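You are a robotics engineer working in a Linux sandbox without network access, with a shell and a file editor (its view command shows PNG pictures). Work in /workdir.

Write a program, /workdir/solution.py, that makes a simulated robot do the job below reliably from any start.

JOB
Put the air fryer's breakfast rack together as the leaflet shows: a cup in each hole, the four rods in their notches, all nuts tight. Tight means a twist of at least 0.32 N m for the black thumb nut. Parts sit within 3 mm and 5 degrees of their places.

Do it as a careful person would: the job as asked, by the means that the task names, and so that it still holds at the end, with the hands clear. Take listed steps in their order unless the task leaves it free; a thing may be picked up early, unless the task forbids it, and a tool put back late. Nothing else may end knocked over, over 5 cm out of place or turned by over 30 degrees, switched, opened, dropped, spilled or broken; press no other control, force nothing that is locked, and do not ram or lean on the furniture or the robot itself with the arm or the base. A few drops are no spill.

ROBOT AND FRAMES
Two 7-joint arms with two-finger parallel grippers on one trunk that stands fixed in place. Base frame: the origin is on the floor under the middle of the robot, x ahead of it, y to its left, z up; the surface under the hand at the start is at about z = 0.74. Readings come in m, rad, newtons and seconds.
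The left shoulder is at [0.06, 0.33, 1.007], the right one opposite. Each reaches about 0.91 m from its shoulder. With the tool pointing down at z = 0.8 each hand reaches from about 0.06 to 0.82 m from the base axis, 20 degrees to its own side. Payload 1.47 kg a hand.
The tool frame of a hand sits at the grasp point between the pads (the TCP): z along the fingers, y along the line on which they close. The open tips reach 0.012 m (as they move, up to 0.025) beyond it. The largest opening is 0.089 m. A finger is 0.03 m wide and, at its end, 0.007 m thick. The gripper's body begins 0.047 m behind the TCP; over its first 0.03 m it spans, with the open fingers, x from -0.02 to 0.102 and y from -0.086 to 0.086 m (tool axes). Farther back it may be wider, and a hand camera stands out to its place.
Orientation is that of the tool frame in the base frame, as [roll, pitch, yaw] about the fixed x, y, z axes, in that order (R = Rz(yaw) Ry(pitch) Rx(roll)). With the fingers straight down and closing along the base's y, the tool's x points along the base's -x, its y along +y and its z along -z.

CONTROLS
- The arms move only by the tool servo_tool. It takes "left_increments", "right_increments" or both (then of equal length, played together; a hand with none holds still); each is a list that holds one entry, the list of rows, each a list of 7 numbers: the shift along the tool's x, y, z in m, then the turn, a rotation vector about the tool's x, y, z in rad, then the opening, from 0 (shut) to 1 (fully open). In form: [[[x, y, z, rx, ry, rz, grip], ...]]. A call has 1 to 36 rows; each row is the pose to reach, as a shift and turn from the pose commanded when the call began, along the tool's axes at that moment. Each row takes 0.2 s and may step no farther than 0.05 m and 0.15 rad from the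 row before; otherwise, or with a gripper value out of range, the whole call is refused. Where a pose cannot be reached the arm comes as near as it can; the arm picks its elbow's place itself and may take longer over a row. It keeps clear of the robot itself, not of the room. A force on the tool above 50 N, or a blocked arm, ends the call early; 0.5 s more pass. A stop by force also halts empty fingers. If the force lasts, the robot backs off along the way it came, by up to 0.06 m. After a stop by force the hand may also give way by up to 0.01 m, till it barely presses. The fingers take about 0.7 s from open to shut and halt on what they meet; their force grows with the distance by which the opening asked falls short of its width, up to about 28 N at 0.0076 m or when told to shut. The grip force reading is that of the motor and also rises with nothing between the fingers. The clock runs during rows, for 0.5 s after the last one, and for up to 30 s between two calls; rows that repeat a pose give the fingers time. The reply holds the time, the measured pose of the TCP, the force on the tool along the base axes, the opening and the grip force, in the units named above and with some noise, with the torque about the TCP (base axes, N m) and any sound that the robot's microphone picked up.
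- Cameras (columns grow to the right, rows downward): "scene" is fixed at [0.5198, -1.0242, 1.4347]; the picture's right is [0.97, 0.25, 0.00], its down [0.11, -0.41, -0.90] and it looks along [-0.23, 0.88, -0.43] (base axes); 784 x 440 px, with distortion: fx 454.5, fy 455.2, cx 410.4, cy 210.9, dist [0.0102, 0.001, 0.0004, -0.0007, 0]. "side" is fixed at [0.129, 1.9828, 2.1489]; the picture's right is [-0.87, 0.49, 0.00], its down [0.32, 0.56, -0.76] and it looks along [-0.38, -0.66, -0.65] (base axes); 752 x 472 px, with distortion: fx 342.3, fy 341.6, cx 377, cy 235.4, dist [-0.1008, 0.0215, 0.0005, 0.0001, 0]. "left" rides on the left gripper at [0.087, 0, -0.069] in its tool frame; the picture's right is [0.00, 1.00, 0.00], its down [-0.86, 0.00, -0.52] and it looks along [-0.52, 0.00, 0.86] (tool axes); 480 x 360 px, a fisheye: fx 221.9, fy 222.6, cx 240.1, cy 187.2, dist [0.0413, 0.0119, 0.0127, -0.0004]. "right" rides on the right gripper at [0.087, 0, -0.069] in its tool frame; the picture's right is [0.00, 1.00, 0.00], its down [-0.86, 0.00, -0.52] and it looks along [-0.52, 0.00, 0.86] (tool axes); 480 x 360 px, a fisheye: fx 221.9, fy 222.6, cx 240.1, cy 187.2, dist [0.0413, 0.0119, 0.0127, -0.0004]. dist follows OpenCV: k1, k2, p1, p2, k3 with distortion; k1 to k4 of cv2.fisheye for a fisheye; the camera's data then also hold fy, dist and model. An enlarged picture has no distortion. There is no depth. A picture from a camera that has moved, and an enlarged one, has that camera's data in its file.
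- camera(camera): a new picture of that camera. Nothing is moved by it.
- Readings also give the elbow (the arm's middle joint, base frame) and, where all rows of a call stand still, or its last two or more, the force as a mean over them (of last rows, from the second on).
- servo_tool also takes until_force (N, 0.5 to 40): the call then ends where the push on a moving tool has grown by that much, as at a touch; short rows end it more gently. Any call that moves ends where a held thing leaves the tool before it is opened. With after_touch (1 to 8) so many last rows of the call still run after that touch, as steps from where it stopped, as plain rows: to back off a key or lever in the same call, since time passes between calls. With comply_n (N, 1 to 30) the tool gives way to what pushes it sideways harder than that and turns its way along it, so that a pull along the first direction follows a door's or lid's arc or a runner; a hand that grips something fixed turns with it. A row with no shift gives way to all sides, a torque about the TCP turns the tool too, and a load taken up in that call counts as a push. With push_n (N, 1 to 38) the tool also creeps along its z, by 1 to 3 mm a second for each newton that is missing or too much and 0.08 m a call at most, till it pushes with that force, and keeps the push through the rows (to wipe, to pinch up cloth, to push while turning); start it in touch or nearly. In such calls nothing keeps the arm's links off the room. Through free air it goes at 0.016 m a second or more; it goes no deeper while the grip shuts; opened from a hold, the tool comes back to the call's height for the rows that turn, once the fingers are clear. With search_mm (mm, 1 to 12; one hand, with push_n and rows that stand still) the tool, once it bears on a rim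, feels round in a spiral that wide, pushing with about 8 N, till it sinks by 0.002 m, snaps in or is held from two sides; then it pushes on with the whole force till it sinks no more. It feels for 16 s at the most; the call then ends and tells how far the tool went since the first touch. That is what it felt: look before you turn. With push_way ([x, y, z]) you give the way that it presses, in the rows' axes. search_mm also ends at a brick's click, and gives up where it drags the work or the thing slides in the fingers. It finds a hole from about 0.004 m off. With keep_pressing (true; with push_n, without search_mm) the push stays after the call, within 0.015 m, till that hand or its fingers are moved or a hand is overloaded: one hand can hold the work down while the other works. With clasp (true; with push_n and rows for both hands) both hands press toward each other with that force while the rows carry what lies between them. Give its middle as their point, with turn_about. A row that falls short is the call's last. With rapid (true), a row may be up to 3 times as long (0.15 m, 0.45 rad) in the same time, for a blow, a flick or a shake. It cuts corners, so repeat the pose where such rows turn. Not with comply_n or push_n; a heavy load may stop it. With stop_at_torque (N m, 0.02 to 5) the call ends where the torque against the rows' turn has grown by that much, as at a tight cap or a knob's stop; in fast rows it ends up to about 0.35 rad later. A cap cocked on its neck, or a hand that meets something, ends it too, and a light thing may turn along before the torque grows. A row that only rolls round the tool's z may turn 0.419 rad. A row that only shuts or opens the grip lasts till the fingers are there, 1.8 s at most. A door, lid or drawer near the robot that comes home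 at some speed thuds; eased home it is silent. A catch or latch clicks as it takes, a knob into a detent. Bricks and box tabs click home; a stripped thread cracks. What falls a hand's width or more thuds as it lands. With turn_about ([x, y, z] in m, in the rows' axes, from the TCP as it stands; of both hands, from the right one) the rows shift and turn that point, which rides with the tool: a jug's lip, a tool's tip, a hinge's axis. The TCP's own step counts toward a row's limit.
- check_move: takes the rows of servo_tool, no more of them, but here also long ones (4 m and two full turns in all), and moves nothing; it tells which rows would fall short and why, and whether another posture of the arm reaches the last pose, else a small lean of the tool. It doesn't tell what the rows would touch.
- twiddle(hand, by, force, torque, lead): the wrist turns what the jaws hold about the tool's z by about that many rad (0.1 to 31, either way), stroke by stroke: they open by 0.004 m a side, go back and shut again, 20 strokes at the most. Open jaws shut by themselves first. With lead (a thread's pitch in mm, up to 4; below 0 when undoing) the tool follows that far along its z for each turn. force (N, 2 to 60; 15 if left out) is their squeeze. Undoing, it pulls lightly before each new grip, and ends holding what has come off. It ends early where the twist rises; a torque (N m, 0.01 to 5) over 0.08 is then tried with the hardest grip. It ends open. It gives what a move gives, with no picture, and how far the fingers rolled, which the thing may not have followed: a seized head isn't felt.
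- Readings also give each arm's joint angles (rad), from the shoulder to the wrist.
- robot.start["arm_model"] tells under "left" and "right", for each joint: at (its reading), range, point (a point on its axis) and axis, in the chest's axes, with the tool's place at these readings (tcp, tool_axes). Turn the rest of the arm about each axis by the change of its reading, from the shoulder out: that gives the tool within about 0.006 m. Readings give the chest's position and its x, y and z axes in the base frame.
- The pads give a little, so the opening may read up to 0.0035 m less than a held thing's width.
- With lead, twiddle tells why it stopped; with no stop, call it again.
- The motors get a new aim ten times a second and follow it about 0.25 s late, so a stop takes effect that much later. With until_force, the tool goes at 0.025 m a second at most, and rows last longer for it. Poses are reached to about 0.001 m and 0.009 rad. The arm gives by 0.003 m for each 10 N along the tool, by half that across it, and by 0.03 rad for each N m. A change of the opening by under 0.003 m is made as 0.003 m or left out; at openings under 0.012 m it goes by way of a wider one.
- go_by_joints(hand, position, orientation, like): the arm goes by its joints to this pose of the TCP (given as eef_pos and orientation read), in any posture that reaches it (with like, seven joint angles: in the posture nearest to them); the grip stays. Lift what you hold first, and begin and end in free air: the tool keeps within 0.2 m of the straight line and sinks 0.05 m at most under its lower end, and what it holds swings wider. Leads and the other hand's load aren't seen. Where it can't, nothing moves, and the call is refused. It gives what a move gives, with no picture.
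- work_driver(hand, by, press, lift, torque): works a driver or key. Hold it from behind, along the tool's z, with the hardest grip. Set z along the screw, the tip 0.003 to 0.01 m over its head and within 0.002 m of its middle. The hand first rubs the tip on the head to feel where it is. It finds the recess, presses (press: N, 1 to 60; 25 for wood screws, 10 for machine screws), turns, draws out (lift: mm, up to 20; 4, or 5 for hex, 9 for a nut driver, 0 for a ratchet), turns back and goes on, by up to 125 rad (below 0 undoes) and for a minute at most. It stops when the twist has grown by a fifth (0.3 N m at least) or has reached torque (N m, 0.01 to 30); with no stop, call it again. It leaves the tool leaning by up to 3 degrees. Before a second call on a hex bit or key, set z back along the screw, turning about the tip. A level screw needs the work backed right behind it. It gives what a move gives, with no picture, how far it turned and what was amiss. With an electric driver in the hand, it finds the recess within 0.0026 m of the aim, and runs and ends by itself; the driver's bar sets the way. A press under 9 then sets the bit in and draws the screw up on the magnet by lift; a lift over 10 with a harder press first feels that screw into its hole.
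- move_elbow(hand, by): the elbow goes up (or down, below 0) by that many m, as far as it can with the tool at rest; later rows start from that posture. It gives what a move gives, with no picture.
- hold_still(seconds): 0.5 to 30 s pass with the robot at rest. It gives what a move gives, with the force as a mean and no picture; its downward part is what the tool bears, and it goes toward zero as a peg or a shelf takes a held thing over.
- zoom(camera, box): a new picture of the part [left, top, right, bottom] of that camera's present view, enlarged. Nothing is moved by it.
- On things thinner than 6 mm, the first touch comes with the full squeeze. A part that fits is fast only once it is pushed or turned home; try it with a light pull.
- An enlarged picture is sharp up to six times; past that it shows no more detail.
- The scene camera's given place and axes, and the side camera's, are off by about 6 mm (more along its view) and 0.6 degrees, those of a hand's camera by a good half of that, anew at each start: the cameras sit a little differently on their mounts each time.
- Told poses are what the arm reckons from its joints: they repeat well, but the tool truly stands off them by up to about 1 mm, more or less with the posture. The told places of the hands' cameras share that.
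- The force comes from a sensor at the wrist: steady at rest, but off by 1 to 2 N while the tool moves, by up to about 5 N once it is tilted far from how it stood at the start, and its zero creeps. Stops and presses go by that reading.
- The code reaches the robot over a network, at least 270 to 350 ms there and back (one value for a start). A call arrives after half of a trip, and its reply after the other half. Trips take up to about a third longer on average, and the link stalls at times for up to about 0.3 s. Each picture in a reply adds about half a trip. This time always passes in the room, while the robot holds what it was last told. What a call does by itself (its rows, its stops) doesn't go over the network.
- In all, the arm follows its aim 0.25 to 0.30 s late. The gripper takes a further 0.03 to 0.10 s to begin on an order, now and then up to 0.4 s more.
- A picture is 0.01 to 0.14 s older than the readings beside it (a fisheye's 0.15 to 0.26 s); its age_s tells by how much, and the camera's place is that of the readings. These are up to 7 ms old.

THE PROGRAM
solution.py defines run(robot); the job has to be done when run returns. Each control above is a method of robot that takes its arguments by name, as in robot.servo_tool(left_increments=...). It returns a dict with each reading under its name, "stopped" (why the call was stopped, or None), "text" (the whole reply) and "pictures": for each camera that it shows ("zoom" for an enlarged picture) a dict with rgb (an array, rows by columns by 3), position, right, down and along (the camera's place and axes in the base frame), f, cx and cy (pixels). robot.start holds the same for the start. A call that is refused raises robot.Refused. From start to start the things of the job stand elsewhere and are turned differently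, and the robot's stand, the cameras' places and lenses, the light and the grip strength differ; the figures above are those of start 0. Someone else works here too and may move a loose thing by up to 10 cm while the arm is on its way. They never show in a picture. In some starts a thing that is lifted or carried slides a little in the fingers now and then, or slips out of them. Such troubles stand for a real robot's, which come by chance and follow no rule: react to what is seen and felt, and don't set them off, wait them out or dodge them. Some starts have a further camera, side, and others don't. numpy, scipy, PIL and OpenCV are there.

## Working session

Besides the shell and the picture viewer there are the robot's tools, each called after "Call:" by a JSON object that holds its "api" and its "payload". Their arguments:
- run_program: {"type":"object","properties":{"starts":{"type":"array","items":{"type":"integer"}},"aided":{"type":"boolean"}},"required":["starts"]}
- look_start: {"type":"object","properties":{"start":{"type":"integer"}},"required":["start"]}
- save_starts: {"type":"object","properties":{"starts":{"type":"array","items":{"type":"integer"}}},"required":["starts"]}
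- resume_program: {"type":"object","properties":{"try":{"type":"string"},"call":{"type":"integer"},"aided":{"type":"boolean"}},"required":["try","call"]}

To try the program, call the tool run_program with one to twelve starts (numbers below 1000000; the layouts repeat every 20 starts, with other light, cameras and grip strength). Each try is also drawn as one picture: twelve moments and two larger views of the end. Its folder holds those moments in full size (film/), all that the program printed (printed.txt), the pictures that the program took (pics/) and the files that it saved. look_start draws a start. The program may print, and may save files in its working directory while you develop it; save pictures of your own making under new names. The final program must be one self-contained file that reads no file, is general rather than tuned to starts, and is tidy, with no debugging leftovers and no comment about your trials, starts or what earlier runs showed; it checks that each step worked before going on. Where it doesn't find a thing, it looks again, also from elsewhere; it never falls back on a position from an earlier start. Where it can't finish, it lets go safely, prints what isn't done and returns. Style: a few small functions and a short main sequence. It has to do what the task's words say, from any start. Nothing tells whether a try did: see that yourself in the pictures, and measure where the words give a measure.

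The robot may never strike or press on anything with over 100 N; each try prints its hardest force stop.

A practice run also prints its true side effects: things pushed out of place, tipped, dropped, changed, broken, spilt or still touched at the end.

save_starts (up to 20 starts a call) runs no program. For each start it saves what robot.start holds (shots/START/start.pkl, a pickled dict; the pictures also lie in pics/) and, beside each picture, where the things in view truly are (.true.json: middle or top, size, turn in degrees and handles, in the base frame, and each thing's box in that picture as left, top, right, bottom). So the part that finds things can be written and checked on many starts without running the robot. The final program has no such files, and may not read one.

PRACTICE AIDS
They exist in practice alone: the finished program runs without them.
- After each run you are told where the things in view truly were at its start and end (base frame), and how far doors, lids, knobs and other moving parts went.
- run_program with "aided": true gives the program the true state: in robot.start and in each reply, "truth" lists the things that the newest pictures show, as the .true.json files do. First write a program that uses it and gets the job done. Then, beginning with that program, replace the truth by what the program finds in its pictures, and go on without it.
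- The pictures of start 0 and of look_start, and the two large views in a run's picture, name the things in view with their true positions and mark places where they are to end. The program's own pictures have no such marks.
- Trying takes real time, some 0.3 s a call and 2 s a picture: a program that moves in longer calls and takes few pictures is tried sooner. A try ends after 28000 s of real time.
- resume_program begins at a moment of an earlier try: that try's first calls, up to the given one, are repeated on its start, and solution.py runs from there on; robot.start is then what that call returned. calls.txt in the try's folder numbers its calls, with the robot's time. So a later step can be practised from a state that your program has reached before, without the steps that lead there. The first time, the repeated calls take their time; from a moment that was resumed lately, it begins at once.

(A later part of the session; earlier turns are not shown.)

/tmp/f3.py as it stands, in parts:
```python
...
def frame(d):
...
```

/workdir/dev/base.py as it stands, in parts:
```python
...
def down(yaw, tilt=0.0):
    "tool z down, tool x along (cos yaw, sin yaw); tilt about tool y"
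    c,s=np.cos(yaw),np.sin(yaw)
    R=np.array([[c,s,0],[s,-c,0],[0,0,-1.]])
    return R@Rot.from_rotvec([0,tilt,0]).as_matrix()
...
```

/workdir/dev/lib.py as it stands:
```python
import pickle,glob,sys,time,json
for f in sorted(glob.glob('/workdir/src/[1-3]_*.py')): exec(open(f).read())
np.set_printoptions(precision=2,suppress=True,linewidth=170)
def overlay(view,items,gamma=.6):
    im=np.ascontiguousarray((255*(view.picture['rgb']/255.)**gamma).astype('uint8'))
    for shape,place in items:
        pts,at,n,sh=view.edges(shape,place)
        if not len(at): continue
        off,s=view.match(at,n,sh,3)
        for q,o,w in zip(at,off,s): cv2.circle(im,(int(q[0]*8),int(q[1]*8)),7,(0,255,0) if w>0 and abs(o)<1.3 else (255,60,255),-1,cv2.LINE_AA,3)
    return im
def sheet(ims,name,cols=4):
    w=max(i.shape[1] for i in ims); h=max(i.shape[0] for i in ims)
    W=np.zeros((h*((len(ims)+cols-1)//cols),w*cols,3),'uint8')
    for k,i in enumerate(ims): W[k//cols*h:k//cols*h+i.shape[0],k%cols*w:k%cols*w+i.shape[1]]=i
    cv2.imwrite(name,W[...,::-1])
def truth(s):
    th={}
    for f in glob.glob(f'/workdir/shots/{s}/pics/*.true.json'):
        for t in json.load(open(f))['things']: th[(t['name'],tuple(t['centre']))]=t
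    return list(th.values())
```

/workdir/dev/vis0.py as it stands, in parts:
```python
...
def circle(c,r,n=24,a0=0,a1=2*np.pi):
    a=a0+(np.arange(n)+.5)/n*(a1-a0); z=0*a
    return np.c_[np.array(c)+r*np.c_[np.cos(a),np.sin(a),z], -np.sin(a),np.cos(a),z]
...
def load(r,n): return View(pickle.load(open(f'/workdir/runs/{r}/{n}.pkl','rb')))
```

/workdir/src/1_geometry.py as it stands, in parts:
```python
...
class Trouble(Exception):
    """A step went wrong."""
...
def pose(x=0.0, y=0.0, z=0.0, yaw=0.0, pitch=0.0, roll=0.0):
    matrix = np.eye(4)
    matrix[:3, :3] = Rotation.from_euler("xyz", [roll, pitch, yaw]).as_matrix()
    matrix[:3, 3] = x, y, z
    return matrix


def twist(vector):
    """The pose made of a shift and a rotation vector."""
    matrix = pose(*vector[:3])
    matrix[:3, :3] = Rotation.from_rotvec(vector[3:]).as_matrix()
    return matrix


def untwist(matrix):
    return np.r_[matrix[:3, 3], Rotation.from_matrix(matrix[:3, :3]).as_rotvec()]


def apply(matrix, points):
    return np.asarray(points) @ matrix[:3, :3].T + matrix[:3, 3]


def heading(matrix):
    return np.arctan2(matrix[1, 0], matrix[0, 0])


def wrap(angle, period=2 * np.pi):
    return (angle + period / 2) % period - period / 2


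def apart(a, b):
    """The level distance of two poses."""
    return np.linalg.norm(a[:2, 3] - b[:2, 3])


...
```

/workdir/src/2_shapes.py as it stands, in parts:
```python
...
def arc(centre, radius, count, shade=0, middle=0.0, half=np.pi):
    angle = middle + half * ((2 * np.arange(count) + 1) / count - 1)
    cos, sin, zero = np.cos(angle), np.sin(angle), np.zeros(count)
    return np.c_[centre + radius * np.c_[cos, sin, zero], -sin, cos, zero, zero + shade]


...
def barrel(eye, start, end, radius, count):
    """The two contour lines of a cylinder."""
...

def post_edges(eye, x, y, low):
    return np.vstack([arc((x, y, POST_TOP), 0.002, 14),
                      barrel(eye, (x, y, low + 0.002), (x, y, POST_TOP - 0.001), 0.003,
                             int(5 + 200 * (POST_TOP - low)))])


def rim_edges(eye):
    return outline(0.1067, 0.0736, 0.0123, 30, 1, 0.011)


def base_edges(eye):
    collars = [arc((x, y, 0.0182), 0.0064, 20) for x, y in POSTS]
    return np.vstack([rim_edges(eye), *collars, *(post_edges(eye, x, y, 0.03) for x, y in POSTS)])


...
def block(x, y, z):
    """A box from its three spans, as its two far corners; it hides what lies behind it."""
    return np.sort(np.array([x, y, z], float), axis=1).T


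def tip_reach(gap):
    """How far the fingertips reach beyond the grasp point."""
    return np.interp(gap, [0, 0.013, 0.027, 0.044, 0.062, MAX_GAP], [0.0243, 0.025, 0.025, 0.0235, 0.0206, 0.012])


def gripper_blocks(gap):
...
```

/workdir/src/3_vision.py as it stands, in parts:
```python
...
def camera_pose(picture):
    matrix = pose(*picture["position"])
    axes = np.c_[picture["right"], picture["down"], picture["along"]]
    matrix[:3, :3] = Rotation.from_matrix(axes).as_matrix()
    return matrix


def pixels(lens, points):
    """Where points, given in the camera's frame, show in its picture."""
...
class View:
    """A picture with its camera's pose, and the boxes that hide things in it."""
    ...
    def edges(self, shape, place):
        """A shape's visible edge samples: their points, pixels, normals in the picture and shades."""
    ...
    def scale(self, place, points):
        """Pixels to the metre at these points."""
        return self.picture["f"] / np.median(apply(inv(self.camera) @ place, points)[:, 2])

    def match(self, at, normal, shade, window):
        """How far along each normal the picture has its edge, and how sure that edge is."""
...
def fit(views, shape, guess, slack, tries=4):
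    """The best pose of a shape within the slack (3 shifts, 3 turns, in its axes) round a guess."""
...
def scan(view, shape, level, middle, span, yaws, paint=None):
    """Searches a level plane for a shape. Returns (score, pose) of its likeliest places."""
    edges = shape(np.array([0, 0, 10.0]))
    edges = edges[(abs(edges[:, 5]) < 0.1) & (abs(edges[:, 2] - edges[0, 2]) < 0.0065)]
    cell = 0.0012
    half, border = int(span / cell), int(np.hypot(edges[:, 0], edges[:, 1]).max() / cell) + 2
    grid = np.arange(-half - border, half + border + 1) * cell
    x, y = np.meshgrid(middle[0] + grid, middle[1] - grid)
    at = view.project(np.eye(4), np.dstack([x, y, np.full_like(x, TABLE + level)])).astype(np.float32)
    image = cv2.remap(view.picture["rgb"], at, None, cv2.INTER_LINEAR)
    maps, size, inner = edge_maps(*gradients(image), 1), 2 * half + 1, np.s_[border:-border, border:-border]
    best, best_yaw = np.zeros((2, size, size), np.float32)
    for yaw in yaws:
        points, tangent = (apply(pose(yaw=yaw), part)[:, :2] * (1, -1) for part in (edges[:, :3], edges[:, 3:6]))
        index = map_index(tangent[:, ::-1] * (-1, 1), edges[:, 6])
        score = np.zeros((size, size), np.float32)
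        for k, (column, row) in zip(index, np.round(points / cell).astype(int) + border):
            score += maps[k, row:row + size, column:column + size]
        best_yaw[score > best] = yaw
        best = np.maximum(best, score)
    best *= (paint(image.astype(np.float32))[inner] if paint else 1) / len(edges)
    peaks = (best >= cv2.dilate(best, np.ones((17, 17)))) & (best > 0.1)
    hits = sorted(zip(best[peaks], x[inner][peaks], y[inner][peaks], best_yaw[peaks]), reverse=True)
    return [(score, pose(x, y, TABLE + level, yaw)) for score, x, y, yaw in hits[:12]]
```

```bash
cd /workdir; python3 - <<'E'
s=open('src/3_vision.py').read()
s=s.replace('''        score = np.zeros((size, size), np.float32)
        for k, (column, row) in zip(index, np.round(points / cell).astype(int) + border):
            score += maps[k, row:row + size, column:column + size]
''','''        sums = np.zeros((2, size, size), np.float32)
        for group, k, (column, row) in zip(lengthwise, index, np.round(points / cell).astype(int) + border):
            sums[group] += maps[k, row:row + size, column:column + size]
        score = np.sqrt(sums.prod(axis=0) / np.bincount(lengthwise).prod())
''')
s=s.replace('''    cell = 0.0012
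''','''    cell, lengthwise = 0.0012, (abs(edges[:, 3]) > 0.9).astype(int)
''')
s=s.replace('''    best *= (paint(image.astype(np.float32))[inner] if paint else 1) / len(edges)
''','''    if paint:
        best *= paint(image.astype(np.float32))[inner]
''')
open('src/3_vision.py','w').write(s)
E
cat > src/4_arm.py <<'E'
# ---------------------------------------------------------------- arms

class Arm:
    """One arm with its gripper and its hand camera."""

    def __init__(self, robot, side):
        self.robot, self.side = robot, side
        self.sign = 1 if side == "left" else -1
        self.easy_yaw = np.radians(-25 if side == "left" else 40)  # the middle of the wrist's range
        self.read(robot.start)
        self.aim, self.opening = self.pose.copy(), MAX_GAP
        self.lens = robot.start["pictures"][side]
        self.told_mount = self.mount = inv(self.pose) @ camera_pose(self.lens)

    def read(self, reply):
        roll, pitch, yaw = reply[self.side + "_orientation"]
        self.pose = pose(*reply[self.side + "_eef_pos"], yaw, pitch, roll) @ FLIP
        self.gap = reply[self.side + "_finger_gap"]
        self.force = np.array(reply[self.side + "_ft_force"])
        self.torque = np.array(reply[self.side + "_ft_torque"])
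        return reply

    def turn(self, hand):
        """The wrist's turn from the middle of its range in this hand pose."""
        return wrap(heading(hand) - self.easy_yaw)

    def path(self, start, end, step):
        """Poses from start to end, with the wrist turning the way that stays in its range."""
        yaws = [self.easy_yaw + self.turn(hand) for hand in (start, end)]
        first, last = (pose(yaw=-yaw) @ hand for yaw, hand in zip(yaws, (start, end)))
        lean, shift = untwist(inv(first) @ last) * (0, 0, 0, 1, 1, 1), end[:3, 3] - start[:3, 3]
        count = int(max(np.linalg.norm(shift) / step, (abs(yaws[1] - yaws[0]) + np.linalg.norm(lean)) / 0.14)) + 1
        poses = []
        for share in np.arange(1, count + 1) / count:
            poses.append(pose(yaw=yaws[0] + share * (yaws[1] - yaws[0])) @ first @ twist(share * lean))
            poses[-1][:3, 3] = start[:3, 3] + share * shift
        return poses

    def go(self, *targets, step=0.04, rest=0, **options):
        """Moves through these hand poses. Returns why it was stopped, or None."""
        poses = [hand for start, end in zip((self.aim, *targets), targets) for hand in self.path(start, end, step)]
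        poses += [poses[-1] if poses else self.aim] * rest
        for first in range(0, len(poses), 21):
            batch = poses[first:first + 21]
            rows = [[*map(float, untwist(FLIP @ inv(self.aim) @ hand @ FLIP)), self.opening / MAX_GAP] for hand in batch]
            reply = self.read(self.robot.servo_tool(**{self.side + "_increments": [rows]}, **options))
            self.aim = batch[-1]
            if reply["stopped"] or options.keys() & {"push_n", "comply_n"}:
                self.aim = self.pose.copy()
            if reply["stopped"]:
                return reply["stopped"]
        return None

    def settle(self, target, within=0.0003):
        """Trims the aim until the readings show this pose."""
        for _ in range(6):
            error = untwist(inv(self.pose) @ target)
            if np.linalg.norm(error[:2]) + 0.08 * abs(error[5]) < within and abs(error[2]) < 3 * within:
                return
            self.go(self.aim @ twist(0.7 * error))

    def jaws(self, gap):
        self.opening = float(np.clip(gap, 0, MAX_GAP))
        self.go(rest=2)

    def view(self, picture, screens):
        camera = camera_pose(picture) @ inv(self.told_mount) @ self.mount
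        return View(picture, camera, [(self.pose, gripper_blocks(self.gap)), *screens])

    def look(self, screens=()):
        return self.view(self.robot.camera(camera=self.side)["pictures"][self.side], screens)

    def zoom(self, points, margin=0.012, screens=()):
        """An enlarged view of these points of the base frame."""
        seen = apply(inv(self.pose @ self.mount), points)
        depth = np.maximum(seen[:, 2:], 0.3 * np.linalg.norm(seen, axis=1, keepdims=True))
        low, high = ((seen[:, :2] - margin) / depth).min(axis=0), ((seen[:, :2] + margin) / depth).max(axis=0)
        low, high = np.clip([low, high], -1.3, 1.3)
        middle, half = (low + high) / 2, max(0.19, (high - low).max() / 2)
        corners = pixels(self.lens, np.array([[*(middle + half * np.array(way)), 1]
                                              for way in ((-1, -1), (1, -1), (-1, 1), (1, 1))]))
        size = np.array(self.lens["rgb"].shape[1::-1])
        low = np.clip([corners[[0, 2], 0].max(), corners[[0, 1], 1].max()], 0, size - 24)
        high = np.clip([corners[[1, 3], 0].min(), corners[[2, 3], 1].min()], low + 24, size)
        reply = self.robot.zoom(camera=self.side, box=[int(round(side)) for side in (*low, *high)])
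        return self.view(reply["pictures"]["zoom"], screens)

E
cat > solution.py <<'E'
exec(open('/workdir/dev/lib.py').read()); exec(open('/workdir/src/4_arm.py').read())
def run(robot):
    L,R=Arm(robot,'left'),Arm(robot,'right')
    t=[t for t in robot.start['truth'] if t['name']=='rack base'][0]
    base=pose(*t['centre'][:2],TABLE,np.radians(t['yaw'])); data=[]
    L.go(pose(.33,.45,1.05,-np.pi/2))
    for arm in (R,L):
        for yaw,dx,dy,z in [(0,0,0,.94),(0,-.05,0,.94),(0,.03,0,.94),(0,-.02,.07,.94),(0,-.02,-.07,.94),(0,0,0,.94),(0,-.02,0,1.0),(0,-.02,0,.90),(90,0,0,.94),(-90,0,0,.94),(0,0,0,.94),(130*-arm.sign,0,0,.94),(0,0,0,.94)]:
            h=pose(*base[:2,3],z,np.radians(yaw)+arm.easy_yaw)@pose(dx-.02,dy)
            arm.go(h,rest=1)
            P=apply(base,[(sx*.107,sy*.074,.01) for sx in(1,-1) for sy in(1,-1)]+[(x,y,.1) for x,y in POSTS])
            v=arm.zoom(P); r=robot.hold_still(seconds=.5)
            data.append((arm.side,(yaw,dx,dy,z),v.picture,arm.pose,arm.gap,arm.told_mount,r[arm.side+'_joint angles']))
        arm.go(pose(.33,.4*arm.sign,1.05,arm.easy_yaw))
    pickle.dump((base,data),open('cal.pkl','wb'))
E
cat > /tmp/t2.py <<'E'
exec(open('/workdir/dev/lib.py').read())
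for run in sys.argv[1:]:
  base,data=pickle.load(open(run+'/cal.pkl','rb')); ims=[]
  for side in('right','left'):
    obs=[]
    for s,tag,pic,hand,gap,tm,j in data:
        if s!=side: continue
        v=View(pic,camera_pose(pic),[(hand,gripper_blocks(gap))])
        p,q0=fit([v],rim_edges,base,[.015,.015,.015,.01,.01,.03])
        p,q=fit([v],base_edges,p,[.003,.003,.004,.025,.025,.01])
        obs.append((tag,camera_pose(pic),inv(v.camera)@p,q0,q,j)); ims.append(overlay(v,[(base_edges,p)]))
    P=np.array([(x,y,z) for x,y in POSTS for z in(0.01,.1)])
    def res(x): return np.concatenate([(apply(c@twist(x[:6])@o,P)-apply(base@pose(x[6],x[7],0,x[8]),P)).ravel() for _,c,o,*_ in obs])
    x=least_squares(res,np.zeros(9)).x; print(run,side,x*1e3)
    for tag,c,o,q0,q,j in obs: print('  ',tag,untwist(inv(pose(*base[:3,3]))@c@twist(x[:6])@o@inv(base@pose(x[6],x[7],0,x[8]))@pose(*base[:3,3]))*1e3,'%.2f %.2f'%(q0,q),np.array(j[:4]))
  sheet(ims[:4]+ims[-6:-2],'/tmp/a.png')
E
```

```text
(no output)
```

Call:
{"api": "run_program", "payload": {"starts": [0,5], "aided": true}}

```text
start 0: the program ran to its end; ended at 140 s after 83 calls; force stops 0; side effects: none; picture: runs/006_start0/film.png
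truly, at the start (base frame, m): rack base middle [0.475, 0.138, 0.79], turned 177.0 degrees; cup plate middle [0.55, 0.415, 0.766], turned -90.0 degrees; egg cup middle [0.433, 0.519, 0.759], turned -143.0 degrees; egg cup middle [0.425, 0.415, 0.759], turned -90.0 degrees; egg cup middle [0.425, 0.339, 0.759], turned -90.0 degrees; egg cup middle [0.351, 0.491, 0.759], turned -90.0 degrees; egg cup middle [0.351, 0.415, 0.759], turned -90.0 degrees; egg cup middle [0.351, 0.339, 0.759], turned -90.0 degrees; side frame middle [0.613, -0.11, 0.775], turned -90.0 degrees; keeper bar middle [0.531, -0.11, 0.756], turned -90.0 degrees; side frame middle [0.573, -0.11, 0.775], turned -90.0 degrees; keeper bar middle [0.493, -0.11, 0.756], turned -90.0 degrees; sausage rod middle [0.452, -0.155, 0.758], turned 0.0 degrees; sausage rod middle [0.414, -0.155, 0.758], turned 0.0 degrees; sausage rod middle [0.376, -0.155, 0.758], turned 0.0 degrees; sausage rod middle [0.338, -0.155, 0.758], turned 0.0 degrees
truly, at the end (base frame, m): rack base middle [0.475, 0.138, 0.79], turned 177.0 degrees; cup plate middle [0.55, 0.415, 0.766], turned -90.0 degrees; egg cup middle [0.433, 0.519, 0.759], turned -143.0 degrees; egg cup middle [0.425, 0.415, 0.759], turned -90.0 degrees; egg cup middle [0.425, 0.339, 0.759], turned -90.0 degrees; egg cup middle [0.351, 0.491, 0.759], turned -90.0 degrees; egg cup middle [0.351, 0.415, 0.759], turned -90.0 degrees; egg cup middle [0.351, 0.339, 0.759], turned -90.0 degrees; side frame middle [0.613, -0.11, 0.775], turned -90.0 degrees; keeper bar middle [0.531, -0.11, 0.756], turned -90.0 degrees; side frame middle [0.573, -0.11, 0.775], turned -90.0 degrees; keeper bar middle [0.493, -0.11, 0.756], turned -90.0 degrees; sausage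 rod middle [0.452, -0.155, 0.758], turned 0.0 degrees; sausage rod middle [0.414, -0.155, 0.758], turned 0.0 degrees; sausage rod middle [0.376, -0.155, 0.758], turned 0.0 degrees; sausage rod middle [0.338, -0.155, 0.758], turned 0.0 degrees

start 5: the program ran to its end; ended at 139 s after 83 calls; force stops 0; side effects: none; picture: runs/006_start5/film.png
truly, at the start (base frame, m): rack base middle [0.396, 0.132, 0.79], turned -55.0 degrees; cup plate middle [0.5, 0.415, 0.766], turned -90.0 degrees; egg cup middle [0.388, 0.502, 0.759], turned -91.0 degrees; egg cup middle [0.375, 0.415, 0.759], turned -90.0 degrees; egg cup middle [0.375, 0.339, 0.759], turned -90.0 degrees; egg cup middle [0.301, 0.491, 0.759], turned -90.0 degrees; egg cup middle [0.301, 0.415, 0.759], turned -90.0 degrees; egg cup middle [0.301, 0.339, 0.759], turned -90.0 degrees; side frame middle [0.563, -0.11, 0.775], turned -90.0 degrees; keeper bar middle [0.481, -0.11, 0.756], turned -90.0 degrees; side frame middle [0.523, -0.11, 0.775], turned -90.0 degrees; keeper bar middle [0.443, -0.11, 0.756], turned -90.0 degrees; sausage rod middle [0.403, -0.155, 0.758], turned 0.0 degrees; sausage rod middle [0.365, -0.155, 0.758], turned 0.0 degrees; sausage rod middle [0.327, -0.155, 0.758], turned 0.0 degrees; sausage rod middle [0.289, -0.155, 0.758], turned 0.0 degrees
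truly, at the end (base frame, m): rack base middle [0.396, 0.132, 0.79], turned -55.0 degrees; cup plate middle [0.5, 0.415, 0.766], turned -90.0 degrees; egg cup middle [0.388, 0.502, 0.759], turned -91.0 degrees; egg cup middle [0.375, 0.415, 0.759], turned -90.0 degrees; egg cup middle [0.375, 0.339, 0.759], turned -90.0 degrees; egg cup middle [0.301, 0.491, 0.759], turned -90.0 degrees; egg cup middle [0.301, 0.415, 0.759], turned -90.0 degrees; egg cup middle [0.301, 0.339, 0.759], turned -90.0 degrees; side frame middle [0.563, -0.11, 0.775], turned -90.0 degrees; keeper bar middle [0.481, -0.11, 0.756], turned -90.0 degrees; side frame middle [0.523, -0.11, 0.775], turned -90.0 degrees; keeper bar middle [0.443, -0.11, 0.756], turned -90.0 degrees; sausage rod middle [0.403, -0.155, 0.758], turned 0.0 degrees; sausage rod middle [0.365, -0.155, 0.758], turned 0.0 degrees; sausage rod middle [0.327, -0.155, 0.758], turned 0.0 degrees; sausage rod middle [0.289, -0.155, 0.758], turned 0.0 degrees
```

```bash
cd /workdir; ls runs; time python3 /tmp/t2.py runs/006_start0 runs/00?_start5
```

```text
002_start0
003_start0
004_start0
005_start0
006_start0
006_start5
runs/006_start0 right [-1.1  -1.3  -0.44  4.65  3.21 -4.58  0.15  0.1   4.61]
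   (0, 0, 0, 0.94) [-0.12 -0.36 -0.66 -0.27  2.89  0.44] 0.96 0.74 [ 1.11  0.5  -0.34  1.47]
   (0, -0.05, 0, 0.94) [-0.26 -0.42 -0.04  0.24  2.14 -0.33] 0.97 0.70 [ 1.17  0.33 -0.35  1.73]
   (0, 0.03, 0, 0.94) [ 0.11  0.1  -0.1   0.62  0.16 -0.85] 0.98 0.74 [ 1.06  0.62 -0.32  1.28]
   (0, -0.02, 0.07, 0.94) [-0.32  0.2   0.4   1.01  0.07 -0.21] 0.97 0.74 [ 1.23  0.48 -0.34  1.5 ]
   (0, -0.02, -0.07, 0.94) [-0.17  0.13 -0.11  0.57 -1.48  0.69] 0.93 0.76 [ 1.05  0.41 -0.38  1.61]
   (0, 0, 0, 0.94) [ 0.06  0.17  0.21  0.19  1.81 -0.12] 0.96 0.73 [ 1.1   0.5  -0.33  1.47]
   (0, -0.02, 0, 1.0) [ 0.47  0.23  0.17 -0.94  3.97  0.41] 0.96 0.74 [ 1.15  0.41 -0.38  1.44]
   (0, -0.02, 0, 0.9) [-0.23 -0.01  0.19 -2.28 -1.65  0.28] 0.98 0.72 [ 1.14  0.47 -0.34  1.64]
   (90, 0, 0, 0.94) [ 0.04  0.    0.21  2.27  0.26 -0.29] 0.96 0.72 [ 0.88  0.55 -0.09  1.36]
   (-90, 0, 0, 0.94) [-0.34 -0.1   0.13  0.64  1.42  0.14] 0.98 0.75 [ 1.28  0.65 -0.6   1.32]
   (0, 0, 0, 0.94) [-0.08  0.06 -0.05  0.23  1.92 -0.57] 0.96 0.72 [ 1.11  0.5  -0.34  1.47]
   (130, 0, 0, 0.94) [-0.06  0.03 -0.3   2.01  2.89 -0.09] 0.91 0.73 [0.82 0.61 0.   1.27]
   (0, 0, 0, 0.94) [ 0.    0.22 -0.07  0.38  2.12  0.49] 0.96 0.71 [ 1.11  0.51 -0.34  1.47]
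runs/006_start0 left [-1.27  0.32 11.37  0.61  5.1   5.34 -1.89 -0.37  1.38]
   (0, 0, 0, 0.94) [-0.07  0.45 -0.46  2.19  0.78 -0.44] 0.96 0.81 [ 0.53 -0.08 -0.09  2.21]
   (0, -0.05, 0, 0.94) [  0.81  -1.08   2.94 -13.47  -6.16   0.89] 0.97 0.70 [ 0.52 -0.25 -0.09  2.38]
   (0, 0.03, 0, 0.94) [ 0.1   0.1  -0.31  1.82  0.2   0.35] 0.93 0.87 [ 0.52  0.02 -0.09  2.1 ]
   (0, -0.02, 0.07, 0.94) [-0.07  0.33 -0.67  1.2   2.64 -0.51] 0.95 0.78 [ 0.43 -0.13 -0.16  2.26]
   (0, -0.02, -0.07, 0.94) [-0.25  0.12 -0.27  1.85  2.57  0.46] 0.96 0.80 [ 0.56 -0.13  0.03  2.26]
   (0, 0, 0, 0.94) [-0.19  0.12 -0.69  2.52  0.2  -0.05] 0.91 0.82 [ 0.49 -0.08 -0.05  2.21]
   (0, -0.02, 0, 1.0) [-0.15  0.17 -0.46  2.18  1.51  0.24] 0.96 0.81 [ 0.56 -0.2  -0.12  2.15]
   (0, -0.02, 0, 0.9) [-0.02 -0.12 -0.37  1.52  0.34  0.06] 0.91 0.79 [ 0.55 -0.09 -0.11  2.35]
   (90, 0, 0, 0.94) [ 0.8  -0.36  2.01 -3.94 -8.44 -0.74] 0.96 0.72 [ 0.5  -0.01 -0.03  2.13]
   (-90, 0, 0, 0.94) [ 0.13  0.24 -0.61  2.48 -3.47 -0.16] 0.94 0.85 [ 0.44 -0.01 -0.05  2.13]
   (0, 0, 0, 0.94) [-0.26  0.37 -0.28  2.59  0.81 -0.25] 0.97 0.80 [ 0.41 -0.08  0.02  2.21]
   (-130, 0, 0, 0.94) [ 0.1  -0.28 -0.5   0.36 -5.1  -0.1 ] 0.96 0.80 [ 0.41  0.03 -0.    2.09]
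   (0, 0, 0, 0.94) [-0.22  0.16 -0.34  2.84  0.97  0.22] 0.96 0.80 [ 0.38 -0.08  0.05  2.21]
runs/006_start5 right [ 3.96  2.49  3.88  0.72 -3.07  0.26  0.2  -1.01  1.5 ]
   (0, 0, 0, 0.94) [-0.28 -0.1   0.11 -0.86  0.79  0.49] 0.91 0.72 [ 1.52  0.36 -0.66  1.73]
   (0, -0.05, 0, 0.94) [ 0.05  0.    0.18 -0.02  1.97  0.19] 0.88 0.62 [ 1.61  0.17 -0.67  1.95]
   (0, 0.03, 0, 0.94) [-0.1  -0.09 -0.02 -0.22  0.4  -0.08] 0.88 0.78 [ 1.47  0.47 -0.66  1.59]
   (0, -0.02, 0.07, 0.94) [ 0.25 -0.02  0.14 -2.06 -2.56 -0.27] 0.96 0.74 [ 1.62  0.36 -0.62  1.72]
   (0, -0.02, -0.07, 0.94) [-0.12  0.17  0.03  2.31  2.42  0.05] 0.94 0.76 [ 1.51  0.25 -0.74  1.89]
   (0, 0, 0, 0.94) [ 0.17  0.07  0.01 -1.1   0.37 -0.06] 0.91 0.72 [ 1.52  0.36 -0.66  1.74]
   (0, -0.02, 0, 1.0) [ 0.17 -0.14 -0.36 -0.   -0.87 -0.18] 0.95 0.73 [ 1.55  0.24 -0.67  1.7 ]
   (0, -0.02, 0, 0.9) [-0.15 -0.01  0.27  0.39  1.13  0.16] 0.93 0.65 [ 1.56  0.34 -0.67  1.89]
   (90, 0, 0, 0.94) [ 0.01  0.14 -0.36 -0.06  0.78 -0.26] 0.89 0.78 [ 1.27  0.37 -0.43  1.67]
   (-90, 0, 0, 0.94) [-0.09  0.02 -0.25 -1.26  0.58 -0.1 ] 0.94 0.80 [ 1.71  0.56 -0.94  1.61]
   (0, 0, 0, 0.94) [-0.05 -0.    0.1  -0.81  0.97 -0.05] 0.93 0.71 [ 1.57  0.37 -0.71  1.74]
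   (130, 0, 0, 0.94) [-0.14 -0.27  0.13 -1.55  1.8  -0.2 ] 0.95 0.75 [ 1.21  0.41 -0.36  1.6 ]
   (0, 0, 0, 0.94) [-0.18 -0.08 -0.01 -0.49  0.98  0.3 ] 0.94 0.71 [ 1.55  0.37 -0.69  1.74]
runs/006_start5 left [-0.74 -1.99 -1.19  2.88  1.66 -4.52  0.3   0.2  -0.38]
   (0, 0, 0, 0.94) [ 0.09  0.02  0.28 -0.28  0.7   0.18] 0.97 0.79 [ 0.11 -0.33  0.4   2.43]
   (0, -0.05, 0, 0.94) [ 0.14 -0.04 -0.02 -1.03  0.12 -0.37] 0.97 0.72 [ 0.16 -0.52  0.36  2.58]
   (0, 0.03, 0, 0.94) [-0.16 -0.23  0.03 -0.77  2.44  0.37] 0.96 0.78 [ 0.1  -0.22  0.41  2.33]
   (0, -0.02, 0.07, 0.94) [-0.19  0.08  0.02 -0.96  0.68 -0.51] 0.96 0.74 [ 0.05 -0.39  0.27  2.49]
   (0, -0.02, -0.07, 0.94) [ 0.1   0.12  0.15 -0.39  0.88  0.24] 0.95 0.83 [ 0.2  -0.37  0.5   2.45]
   (0, 0, 0, 0.94) [-0.2  -0.13 -0.16  0.26  0.15 -0.13] 0.98 0.78 [ 0.12 -0.33  0.39  2.43]
   (0, -0.02, 0, 1.0) [ 0.1  -0.02  0.33 -0.51  3.17 -0.01] 0.95 0.76 [ 0.1  -0.46  0.38  2.36]
   (0, -0.02, 0, 0.9) [-0.1   0.07 -0.43 -1.47  0.28 -0.06] 0.96 0.71 [ 0.11 -0.35  0.43  2.56]
   (90, 0, 0, 0.94) [-0.02  0.06 -0.04  2.11  0.35  0.02] 0.95 0.75 [-0.15 -0.3   0.69  2.36]
   (-90, 0, 0, 0.94) [-0.2  -0.05  0.02 -0.54  1.22  0.44] 0.95 0.72 [ 0.25 -0.25  0.22  2.38]
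   (0, 0, 0, 0.94) [-0.2  -0.1  -0.13  0.02  0.68 -0.01] 0.98 0.78 [ 0.04 -0.34  0.47  2.43]
   (-130, 0, 0, 0.94) [ 0.04 -0.16  0.06 -2.65  0.33 -0.22] 0.96 0.74 [ 0.31 -0.2   0.18  2.33]
   (0, 0, 0, 0.94) [-0.05  0.05 -0.11  0.33  0.7   0.06] 0.97 0.78 [ 0.04 -0.34  0.47  2.43]
real	0m15.617s
user	0m14.813s
sys	0m0.914s
```

```bash
cd /workdir; python3 - <<'E'
s=open('src/2_shapes.py').read()
a=s.index('def post_edges'); b=s.index('def rim_edges')
s=s[:a]+'''def post_edges(eye, x=0.0, y=0.0):
    return np.vstack([arc((x, y, POST_TOP), 0.002, 16),
                      barrel(eye, (x, y, 0.091), (x, y, 0.099), 0.003, 7),
                      barrel(eye, (x, y, 0.084), (x, y, 0.090), 0.003, 3),
                      barrel(eye, (x, y, 0.030), (x, y, 0.080), 0.003, 10)])


'''+s[b:]
s=s.replace("*(post_edges(eye, x, y, 0.03) for","*(post_edges(eye, x, y) for")
open('src/2_shapes.py','w').write(s)
E
cat > src/5_parts.py <<'E'
# ---------------------------------------------------------------- parts

def redness(image):
    return cv2.blur(((image[..., 0] > 1.6 * image[..., 1] + 4) * 1.0).astype(np.float32), (21, 21))


def darkness(image):
    grey = cv2.blur(image.max(axis=2), (9, 9))
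    return np.clip(2.5 * (1 - grey / (cv2.dilate(grey, np.ones((31, 31))) + 1)), 0, 1) * (1 - redness(image))


@dataclass
class Kind:
    name: str
    side: str        # the hand that handles it
    shape: Callable
    blocks: list     # the boxes with which it hides other things
    level: float     # the height of its origin where it lies ready
    below: float     # from its origin down to its bottom
    width: float     # between the fingers
    room: float      # the jaws' opening round it before it is gripped
    depth: float     # how far the fingertips go below its origin
    entry: float     # the height on the rack at which its bottom meets what takes it
    peek: tuple      # from there to where the camera sees its place past it
    round: bool = False
    paint: Callable = None


PLATE = Kind("cup plate", "left", plate_edges,
             [block((-0.103, 0.103), span, (-0.002, -0.0001)) for span in ((-0.071, -0.049), (-0.015, 0.015), (0.049, 0.071))]
             + [block(span, (-0.07, 0.07), (-0.002, -0.0001)) for span in ((-0.103, -0.071), (-0.037, -0.017), (0.017, 0.037), (0.071, 0.103))]
             + [block((-0.02, 0.02), (-0.005, 0.005), (0, 0.02))],
             0.017, 0.002, 0.010, 0.028, -0.003, POST_TOP, (0.064, 0, 0.07))
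CUP = Kind("egg cup", "left", cup_edges, [block((-0.021, 0.021), (-0.021, 0.021), (-0.03, 0))],
           0.034, 0.030, 0.043, 0.058, 0.010, PLATE_TOP, (0, 0, 0.10), True, redness)
FRAME = Kind("side frame", "right", frame_edges,
             [block((x - 0.007, x + 0.007), (-0.007, 0.007), (-0.062, 0)) for x in (POST_Y, -POST_Y)]
             + [block((-0.06, 0.06), (-0.002, 0.002), (-0.038, 0))],
             0.066, 0.062, 0.003, 0.022, 0.022, POST_TOP, (-0.03, 0.028, 0.02))
ROD = Kind("sausage rod", "right", rod_edges, [block((-0.099, 0.099), (-0.006, 0.006), (-0.006, 0.006))],
           0.017, 0.006, 0.012, 0.028, 0.005, FRAME_TOP - 0.003, (-0.02, 0, 0.06))
KEEPER = Kind("keeper bar", "right", keeper_edges, [block((-0.07, 0.07), (-0.008, 0.008), (-0.008, 0))],
              0.019, 0.008, 0.016, 0.032, 0.0055, POST_TOP, (-0.045, 0.03, 0.04))
NUT = Kind("thumb nut", "right", nut_edges, [block((-0.012, 0.012), (-0.012, 0.012), (-0.014, 0))],
           0.016, 0.014, 0.023, 0.036, 0.008, POST_TOP, (-0.04, 0, 0.02), True, darkness)

E
cat > src/6_steps.py <<'E'
# ---------------------------------------------------------------- finding things

TRAVEL = TABLE + 0.21  # a hand at this height carries any part clear of everything on the table
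YAWS = np.radians(np.arange(0, 180, 2))


def raised(hand, height=TRAVEL):
    hand = hand.copy()
    hand[2, 3] = max(hand[2, 3], height)
    return hand


def travel(arm, target, height=TRAVEL):
    """Goes up, across and down."""
    waypoints = [raised(arm.aim, height), raised(target, height), target]
    waypoints = [hand for before, hand in zip([arm.aim] + waypoints, waypoints) if not np.allclose(before, hand)]
    stopped = arm.go(*waypoints, rest=1)
    if stopped:
        raise Trouble(stopped)


def park(arm):
    travel(arm, pose(0.33, 0.42 * arm.sign, 1.02, arm.easy_yaw))


def survey(arm, middle, height=0.97, yaw=None):
    """A wide view of the table round a point."""
    travel(arm, pose(*middle, height, arm.easy_yaw if yaw is None else yaw) @ pose(-0.01))
    return arm.look()


class Rack:
    """The base, where it was last seen, and the parts on it."""

    def __init__(self):
        self.pose, self.parts = None, []

    def screens(self):
        return [(self.pose @ place, kind.blocks) for kind, place in self.parts]

    def corners(self):
        return apply(self.pose, [(1.16 * x, 1.23 * y, 0.012) for x, y in POSTS] + [(x, y, POST_TOP) for x, y in POSTS])

    def post(self, x, y):
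        return apply(self.pose, [(x, y, POST_TOP), (x, y, 0.085 if len(self.parts) > 7 else 0.02)])


def find_base(arm, rack):
    for middle in ((0.48, 0.08), (0.55, 0.15), (0.42, 0.0)):
        view = survey(arm, middle, 1.02)
        fits = [fit([view], rim_edges, place, (0.006, 0.006, 0.015, 0, 0, 0.04), 2)
                for _, place in scan(view, rim_edges, 0.0123, middle, 0.22, YAWS)[:3] for place in [place @ pose(z=-0.0123)]]
        place, share = max(fits, key=lambda found: found[1], default=(None, 0))
        if share > 0.7:
            rack.pose = pose(*place[:2, 3], TABLE, heading(place))
            return
    raise Trouble("the rack's base is not to be seen")


def calibrate(arm, rack):
    """Finds how the hand camera truly sits, from views of the bare base from several sides."""
    views = []
    for turn, aside in ((0, 0.06), (0, -0.06), (1.9, 0), (-1.9, 0)):
        travel(arm, pose(*rack.pose[:2, 3], TRAVEL, arm.easy_yaw + turn) @ pose(-0.005, aside))
        views.append(arm.zoom(rack.corners(), 0.02))
    marks = np.array([(x, y, z) for x, y in POSTS for z in (0.01, POST_TOP)])

    def gaps(unknown):
        base = apply(rack.pose @ pose(*unknown[6:8], 0, unknown[8]), marks)
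        return np.ravel([apply(view.camera @ twist(unknown[:6]) @ inv(view.camera) @ place, marks) - base
                         for view, (place, _) in zip(views, fits)])

    for rough in (True, False):
        guesses = [fit([view], rim_edges, rack.pose, (0.016, 0.016, 0.016, 0.01, 0.01, 0.04))[0] if rough else rack.pose
                   for view in views]
        fits = [fit([view], base_edges, guess, (0.003, 0.003, 0.004, 0.02, 0.02, 0.01) if rough else
                    (0.001, 0.001, 0.001, 0.006, 0.006, 0.004)) for view, guess in zip(views, guesses)]
        answer = least_squares(gaps, np.zeros(9), loss="soft_l1", f_scale=0.0003)
        rack.pose = rack.pose @ pose(*answer.x[6:8], 0, answer.x[8])
        arm.mount = arm.mount @ twist(answer.x[:6])
        for view in views:
            view.camera = view.camera @ twist(answer.x[:6])
    note("calibrated", arm.side, untwist(inv(arm.told_mount) @ arm.mount) * 1e3, "rms", np.std(answer.fun) * 1e3, [f[1] for f in fits])
    if min(share for _, share in fits) < 0.55 or np.std(answer.fun) > 0.0006:
        raise Trouble("the views of the base don't agree")


def candidates(arm, rack, kind, middle):
    """The likely places of loose parts of a kind, the best first."""
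    view = survey(arm, middle)
    found = []
    for score, place in scan(view, kind.shape, kind.level, middle, 0.24, [0] if kind.round else YAWS, kind.paint)[:8]:
        if (abs(apply(inv(rack.pose), place[:3, 3])[:2]) > (0.11, 0.08)).any():
            place, share = fit([view], kind.shape, place, (0.004, 0.003, 0.004, 0, 0, 0 if kind.round else 0.03), 2)
            found.append((score * share, place, score, share))
    found.sort(key=lambda hit: -hit[0])
    note(kind.name, "candidates", [(np.round(p[:2, 3], 3).tolist(), round(float(a), 2), round(float(b), 2)) for _, p, a, b in found[:5]])
    return [place for score, place, *_ in found if score > 0.5 * found[0][0]]


def extent(kind, place):
    corners = np.array(kind.blocks).reshape(-1, 3)
    low, high = corners.min(axis=0), corners.max(axis=0)
    return apply(place, [(x, y, z) for x in (low[0], high[0]) for y in (low[1], high[1]) for z in (low[2], high[2])])


def views_of(arm, kind, place, margin, screens=()):
    """Enlarged views of a part: one of each half where it is long."""
    corners = extent(kind, place)
    if kind.round:
        return [arm.zoom(corners, margin, screens)]
    middles = (corners[:4] + corners[4:]) / 2
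    return [arm.zoom(np.vstack([half, middles]), margin, screens) for half in (corners[:4], corners[4:])]


def inspect(arm, kind, place):
    """Measures a loose part from close by."""
    travel(arm, place @ pose(-0.02, 0, 0.035 + max(0.065, 0.11 - kind.level)), TABLE + 0.15)
    views = views_of(arm, kind, place, 0.008)
    place, share = fit(views, kind.shape, place, (0.004, 0.004, 0.005, 0, 0, 0 if kind.round else 0.03))
    note(kind.name, "seen at", place[:3, 3] * 1e3, np.degrees(heading(place)).round(1), round(share, 2))
    return place if share > 0.5 else None


# ---------------------------------------------------------------- picking and placing

def easiest(arm, places):
    return min(places, key=lambda place: abs(arm.turn(place)))


def facing(arm, kind, place, others):
    """The part's pose, turned within its symmetry to suit the wrist and to keep the fingers off others."""
    if not kind.round:
        return easiest(arm, [place, place @ pose(yaw=np.pi)])

    def cost(option):
        near = [abs(apply(inv(option), other[:3, 3])[:2]) for other in others if apart(other, place) > 0.01]
        room = [np.linalg.norm(np.maximum(spot - (0.015, kind.room / 2 + 0.013), 0)) - kind.width / 2 for spot in near]
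        return abs(arm.turn(option)) * 0.002 - min(room + [0.008])

    return min((pose(*place[:3, 3], arm.easy_yaw + turn) for turn in np.arange(-1.6, 1.7, 0.2)), key=cost)


def nominal_grip(kind):
    return pose(z=kind.depth - tip_reach(kind.width))


def holds(arm, kind):
    return abs(arm.gap - kind.width + 0.001) < 0.004 and arm.gap > 0.0005


def pick(arm, rack, kind):
    """Takes a loose part of this kind."""
    middle = (0.45, 0.38) if kind.side == "left" else (0.48, -0.2)
    places = candidates(arm, rack, kind, middle)
    arm.opening = kind.room + 0.02
    for place in places:
        place = inspect(arm, kind, facing(arm, kind, place, places))
        if place is None:
            continue
        hand = place @ inv(nominal_grip(kind))
        arm.opening = kind.room
        arm.go(hand @ pose(z=0.06), hand @ pose(z=kind.depth + 0.008 + 0.02 * (kind is PLATE)), step=0.03)
        arm.settle(hand @ pose(z=kind.depth + 0.008 + 0.02 * (kind is PLATE)), 0.0005)
        if arm.go(arm.aim @ pose(z=hand[2, 3] - arm.pose[2, 3]), until_force=5, step=0.005):
            raise Trouble(f"the fingers met something on the way to the {kind.name}")
        arm.jaws(kind.width - 0.009)
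        note("gripped", arm.gap, arm.force, untwist(inv(hand) @ arm.pose) * 1e3)
        if not holds(arm, kind):
            raise Trouble(f"the fingers missed the {kind.name}")
        grip = inv(arm.pose) @ place
        if arm.go(arm.aim @ pose(z=0.015), step=0.005):
            raise Trouble(f"the {kind.name} didn't come up")
        return grip
    raise Trouble(f"no loose {kind.name} is to be seen")


def measure_grip(arm, kind, grip):
    """How the held part sits in the hand."""
    views = views_of(arm, kind, arm.pose @ grip, 0.006)
    place, share = fit(views, kind.shape, arm.pose @ grip, (0.005, 0.001, 0.004, 0.015, 0.08, 0 if kind.round else 0.015))
    note("grip", untwist(inv(nominal_grip(kind)) @ inv(arm.pose) @ place) * 1e3, round(share, 2), arm.gap)
    return inv(arm.pose) @ place


def measure_rack(arm, rack, held=(), posts=()):
    screens = rack.screens() + list(held)
    views = [arm.zoom(rack.corners(), 0.012, screens)] + [arm.zoom(rack.post(*post), 0.008, screens) for post in posts]
    place, share = fit(views, base_edges, rack.pose, (0.003, 0.003, 0.0006, 0, 0, 0.02))
    note("rack", untwist(inv(rack.pose) @ place) * 1e3, round(share, 2))
    rack.pose = place


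def place_part(arm, rack, kind, grip, seat):
    """Sets the held part on its seat, a pose in the rack's frame."""
    seat = easiest(arm, [rack.pose @ seat, rack.pose @ seat @ pose(yaw=np.pi)]) if not kind.round else rack.pose @ seat
    seat = inv(rack.pose) @ seat
    rise = kind.entry + kind.below - seat[2, 3]
    travel(arm, rack.pose @ seat @ pose(z=rise) @ pose(*kind.peek) @ inv(grip), TABLE + POST_TOP + 0.012 + kind.below - grip[2, 3])
    grip = measure_grip(arm, kind, grip)
    posts = [post for post in POSTS if np.hypot(*(post - seat[:2, 3])) < 0.065 or kind is PLATE]
    held = [(arm.pose @ grip, kind.blocks)]
    measure_rack(arm, rack, held, posts)
    target = rack.pose @ seat
    if kind is CUP:
        plate = rack.pose @ rack.parts[0][1]
        screens = rack.screens()[1:] + held
        seen, share = fit([arm.zoom(extent(PLATE, plate), 0.005, screens)], plate_edges, plate, (0.0015, 0.0015, 0.0005, 0, 0, 0.015))
        note("plate", untwist(inv(plate) @ seen) * 1e3, round(share, 2))
        target = seen @ inv(plate) @ target
    over = target @ pose(z=rise + 0.003) @ inv(grip)
    arm.go(raised(over, arm.aim[2, 3]), over @ pose(z=0.005), over, step=0.02)
    arm.settle(over)
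    note("over", untwist(inv(over) @ arm.pose) * 1e3, arm.force)
    stopped = arm.go(pose(z=-rise - 0.003 - 0.003) @ arm.aim, until_force=5, step=0.004)
    short = untwist(inv(target) @ arm.pose @ grip)
    note("down", short * 1e3, arm.force, arm.torque, stopped and stopped[:70])
    if short[2] > 0.0025:
        raise Trouble(f"the {kind.name} didn't go home")
    arm.jaws(kind.width + 0.005)
    arm.go(arm.aim @ pose(z=0.04), step=0.015)
    rack.parts.append((kind, seat))


def run(robot):
    arms = {side: Arm(robot, side) for side in ("left", "right")}
    left, right, rack = arms["left"], arms["right"], Rack()
    park(left)
    find_base(right, rack)
    calibrate(right, rack)
    park(right)
    calibrate(left, rack)
    steps = [(PLATE, pose(z=PLATE_TOP))]
    for x, y in CUP_HOLES:
        steps.append((CUP, pose(x, y, CUP_TOP, np.pi * (x > 0) if x else np.pi / 2)))
    steps += [(FRAME, pose(x, 0, FRAME_TOP, np.pi / 2)) for x in (POST_X, -POST_X)]
    steps += [(ROD, pose(0, y, ROD_AXIS)) for y in NOTCHES]
    steps += [(KEEPER, pose(x, 0, KEEPER_TOP, np.pi / 2)) for x in (POST_X, -POST_X)]
    for number, (kind, seat) in enumerate(steps):
        arm = arms[kind.side]
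        if kind is CUP:
            seat = inv(rack.pose) @ easiest(arm, [rack.pose @ seat, rack.pose @ seat @ pose(yaw=np.pi)])
        if number == 7:
            park(left)
        checkpoint(number, arms, rack)
        place_part(arm, rack, kind, pick(arm, rack, kind), seat)
    checkpoint(15, arms, rack)
    arm = right
    measure_rack(arm, rack)
    grip = pick(arm, rack, NUT)
    travel(arm, pose(0.45, -0.1, 0.96, 0))
    measure_grip(arm, NUT, grip)
E
cat > dev/hooks.py <<'E'
import pickle,time,os
np.set_printoptions(precision=2,suppress=True,linewidth=200)
DBG={'calls':0,'clock':0,'n':0,'t0':time.time(),'step':''}
def note(*a): print('[%d %.0fs f%d]'%(DBG['calls'],DBG['clock'],DBG['n']),*[round(x,4) if isinstance(x,float) else x for x in a],flush=True)
def checkpoint(k,arms,rack):
    print('=== step',k,'call',DBG['calls'],'real %.0f'%(time.time()-DBG['t0'])); DBG['step']=k
    pickle.dump(dict(calls=DBG['calls'],arms={s:{a:b for a,b in arm.__dict__.items() if a!='robot'} for s,arm in arms.items()},rack={a:([(p[0].name,*p[1:]) for p in b] if a=='parts' else b) for a,b in rack.__dict__.items()}),open(f'ck{k}.pkl','wb'))
class Proxy:
    def __init__(s,r): s._r=r; s.start=r.start; s.Refused=r.Refused
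    def __getattr__(s,n):
        f=getattr(s._r,n)
        def g(**k):
            DBG['calls']+=1
            r=f(**k); DBG['clock']=r.get('clock',DBG['clock']); DBG['last']=r
            if r.get('stopped') and 'as much as was asked' not in r['stopped']: note('STOP',n,r['stopped'][:300])
            ex=[l for l in r['text'].split('\n') if n not in('zoom','camera') and not l.startswith(('left','right','chest','clock','stopped in row'))]
            if ex: note('TEXT',n,ex)
            return r
        return g
_fit=fit
def fit(views,shape,guess,slack,tries=4):
    p,q=_fit(views,shape,guess,slack,tries); DBG['n']+=1
    os.makedirs('fits',exist_ok=True)
    if 'model' not in views[0].picture:
        ims=[]
        for v in views:
            im=np.ascontiguousarray((255*(v.picture['rgb']/255.)**.6).astype('uint8'))
            pts,at,n,sh=v.edges(shape,p)
            if len(at):
                off,s=v.match(at,n,sh,3); near=.8+.00015*v.scale(p,pts)
                for a,o,w in zip(at,off,s): cv2.circle(im,(int(a[0]*8),int(a[1]*8)),7,(0,255,0) if w>0 and abs(o)<near else (255,60,255),-1,cv2.LINE_AA,3)
            cv2.putText(im,'f%d %s %.2f'%(DBG['n'],getattr(shape,'__name__','')[:-6],q),(3,14),0,.5,(255,255,0),1); ims.append(im)
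        for k,im in enumerate(ims): cv2.imwrite('fits/%03d_%d.jpg'%(DBG['n'],k),im[...,::-1])
    for v in views:
        if not hasattr(v,'key'):
            DBG['v']=DBG.get('v',0)+1; v.key=DBG['v']
            pickle.dump({**v.picture,'rgb':cv2.imencode('.webp',v.picture['rgb'],[cv2.IMWRITE_WEBP_QUALITY,97])[1]},open('fits/v%d.pkl'%v.key,'wb'))
    pickle.dump(dict(views=[(v.key,v.camera,v.screens) for v in views],shape=getattr(shape,'__name__',''),guess=guess,slack=slack,pose=p,share=q,step=DBG['step']),open('fits/%03d.pkl'%DBG['n'],'wb'))
    return p,q
_run=run
def run(robot):
    try: _run(Proxy(robot))
    except Trouble as e: note('TROUBLE',e)
    print('real %.0f'%(time.time()-DBG['t0']))
E
cat > dev/build.sh <<'E'
#!/bin/bash
# dev build: sources + hooks (+ extra file)
cd /workdir; (for f in src/[1-9]_*.py; do cat $f; echo; done; [ -n "$1" ] && cat $1; cat dev/hooks.py) > solution.py; python3 -c "import ast;ast.parse(open('solution.py').read())"
E
chmod +x dev/build.sh; dev/build.sh; df -h /workdir | tail -1
```

```text
/dev/vda        252G  1.7G   80G   3% /
```

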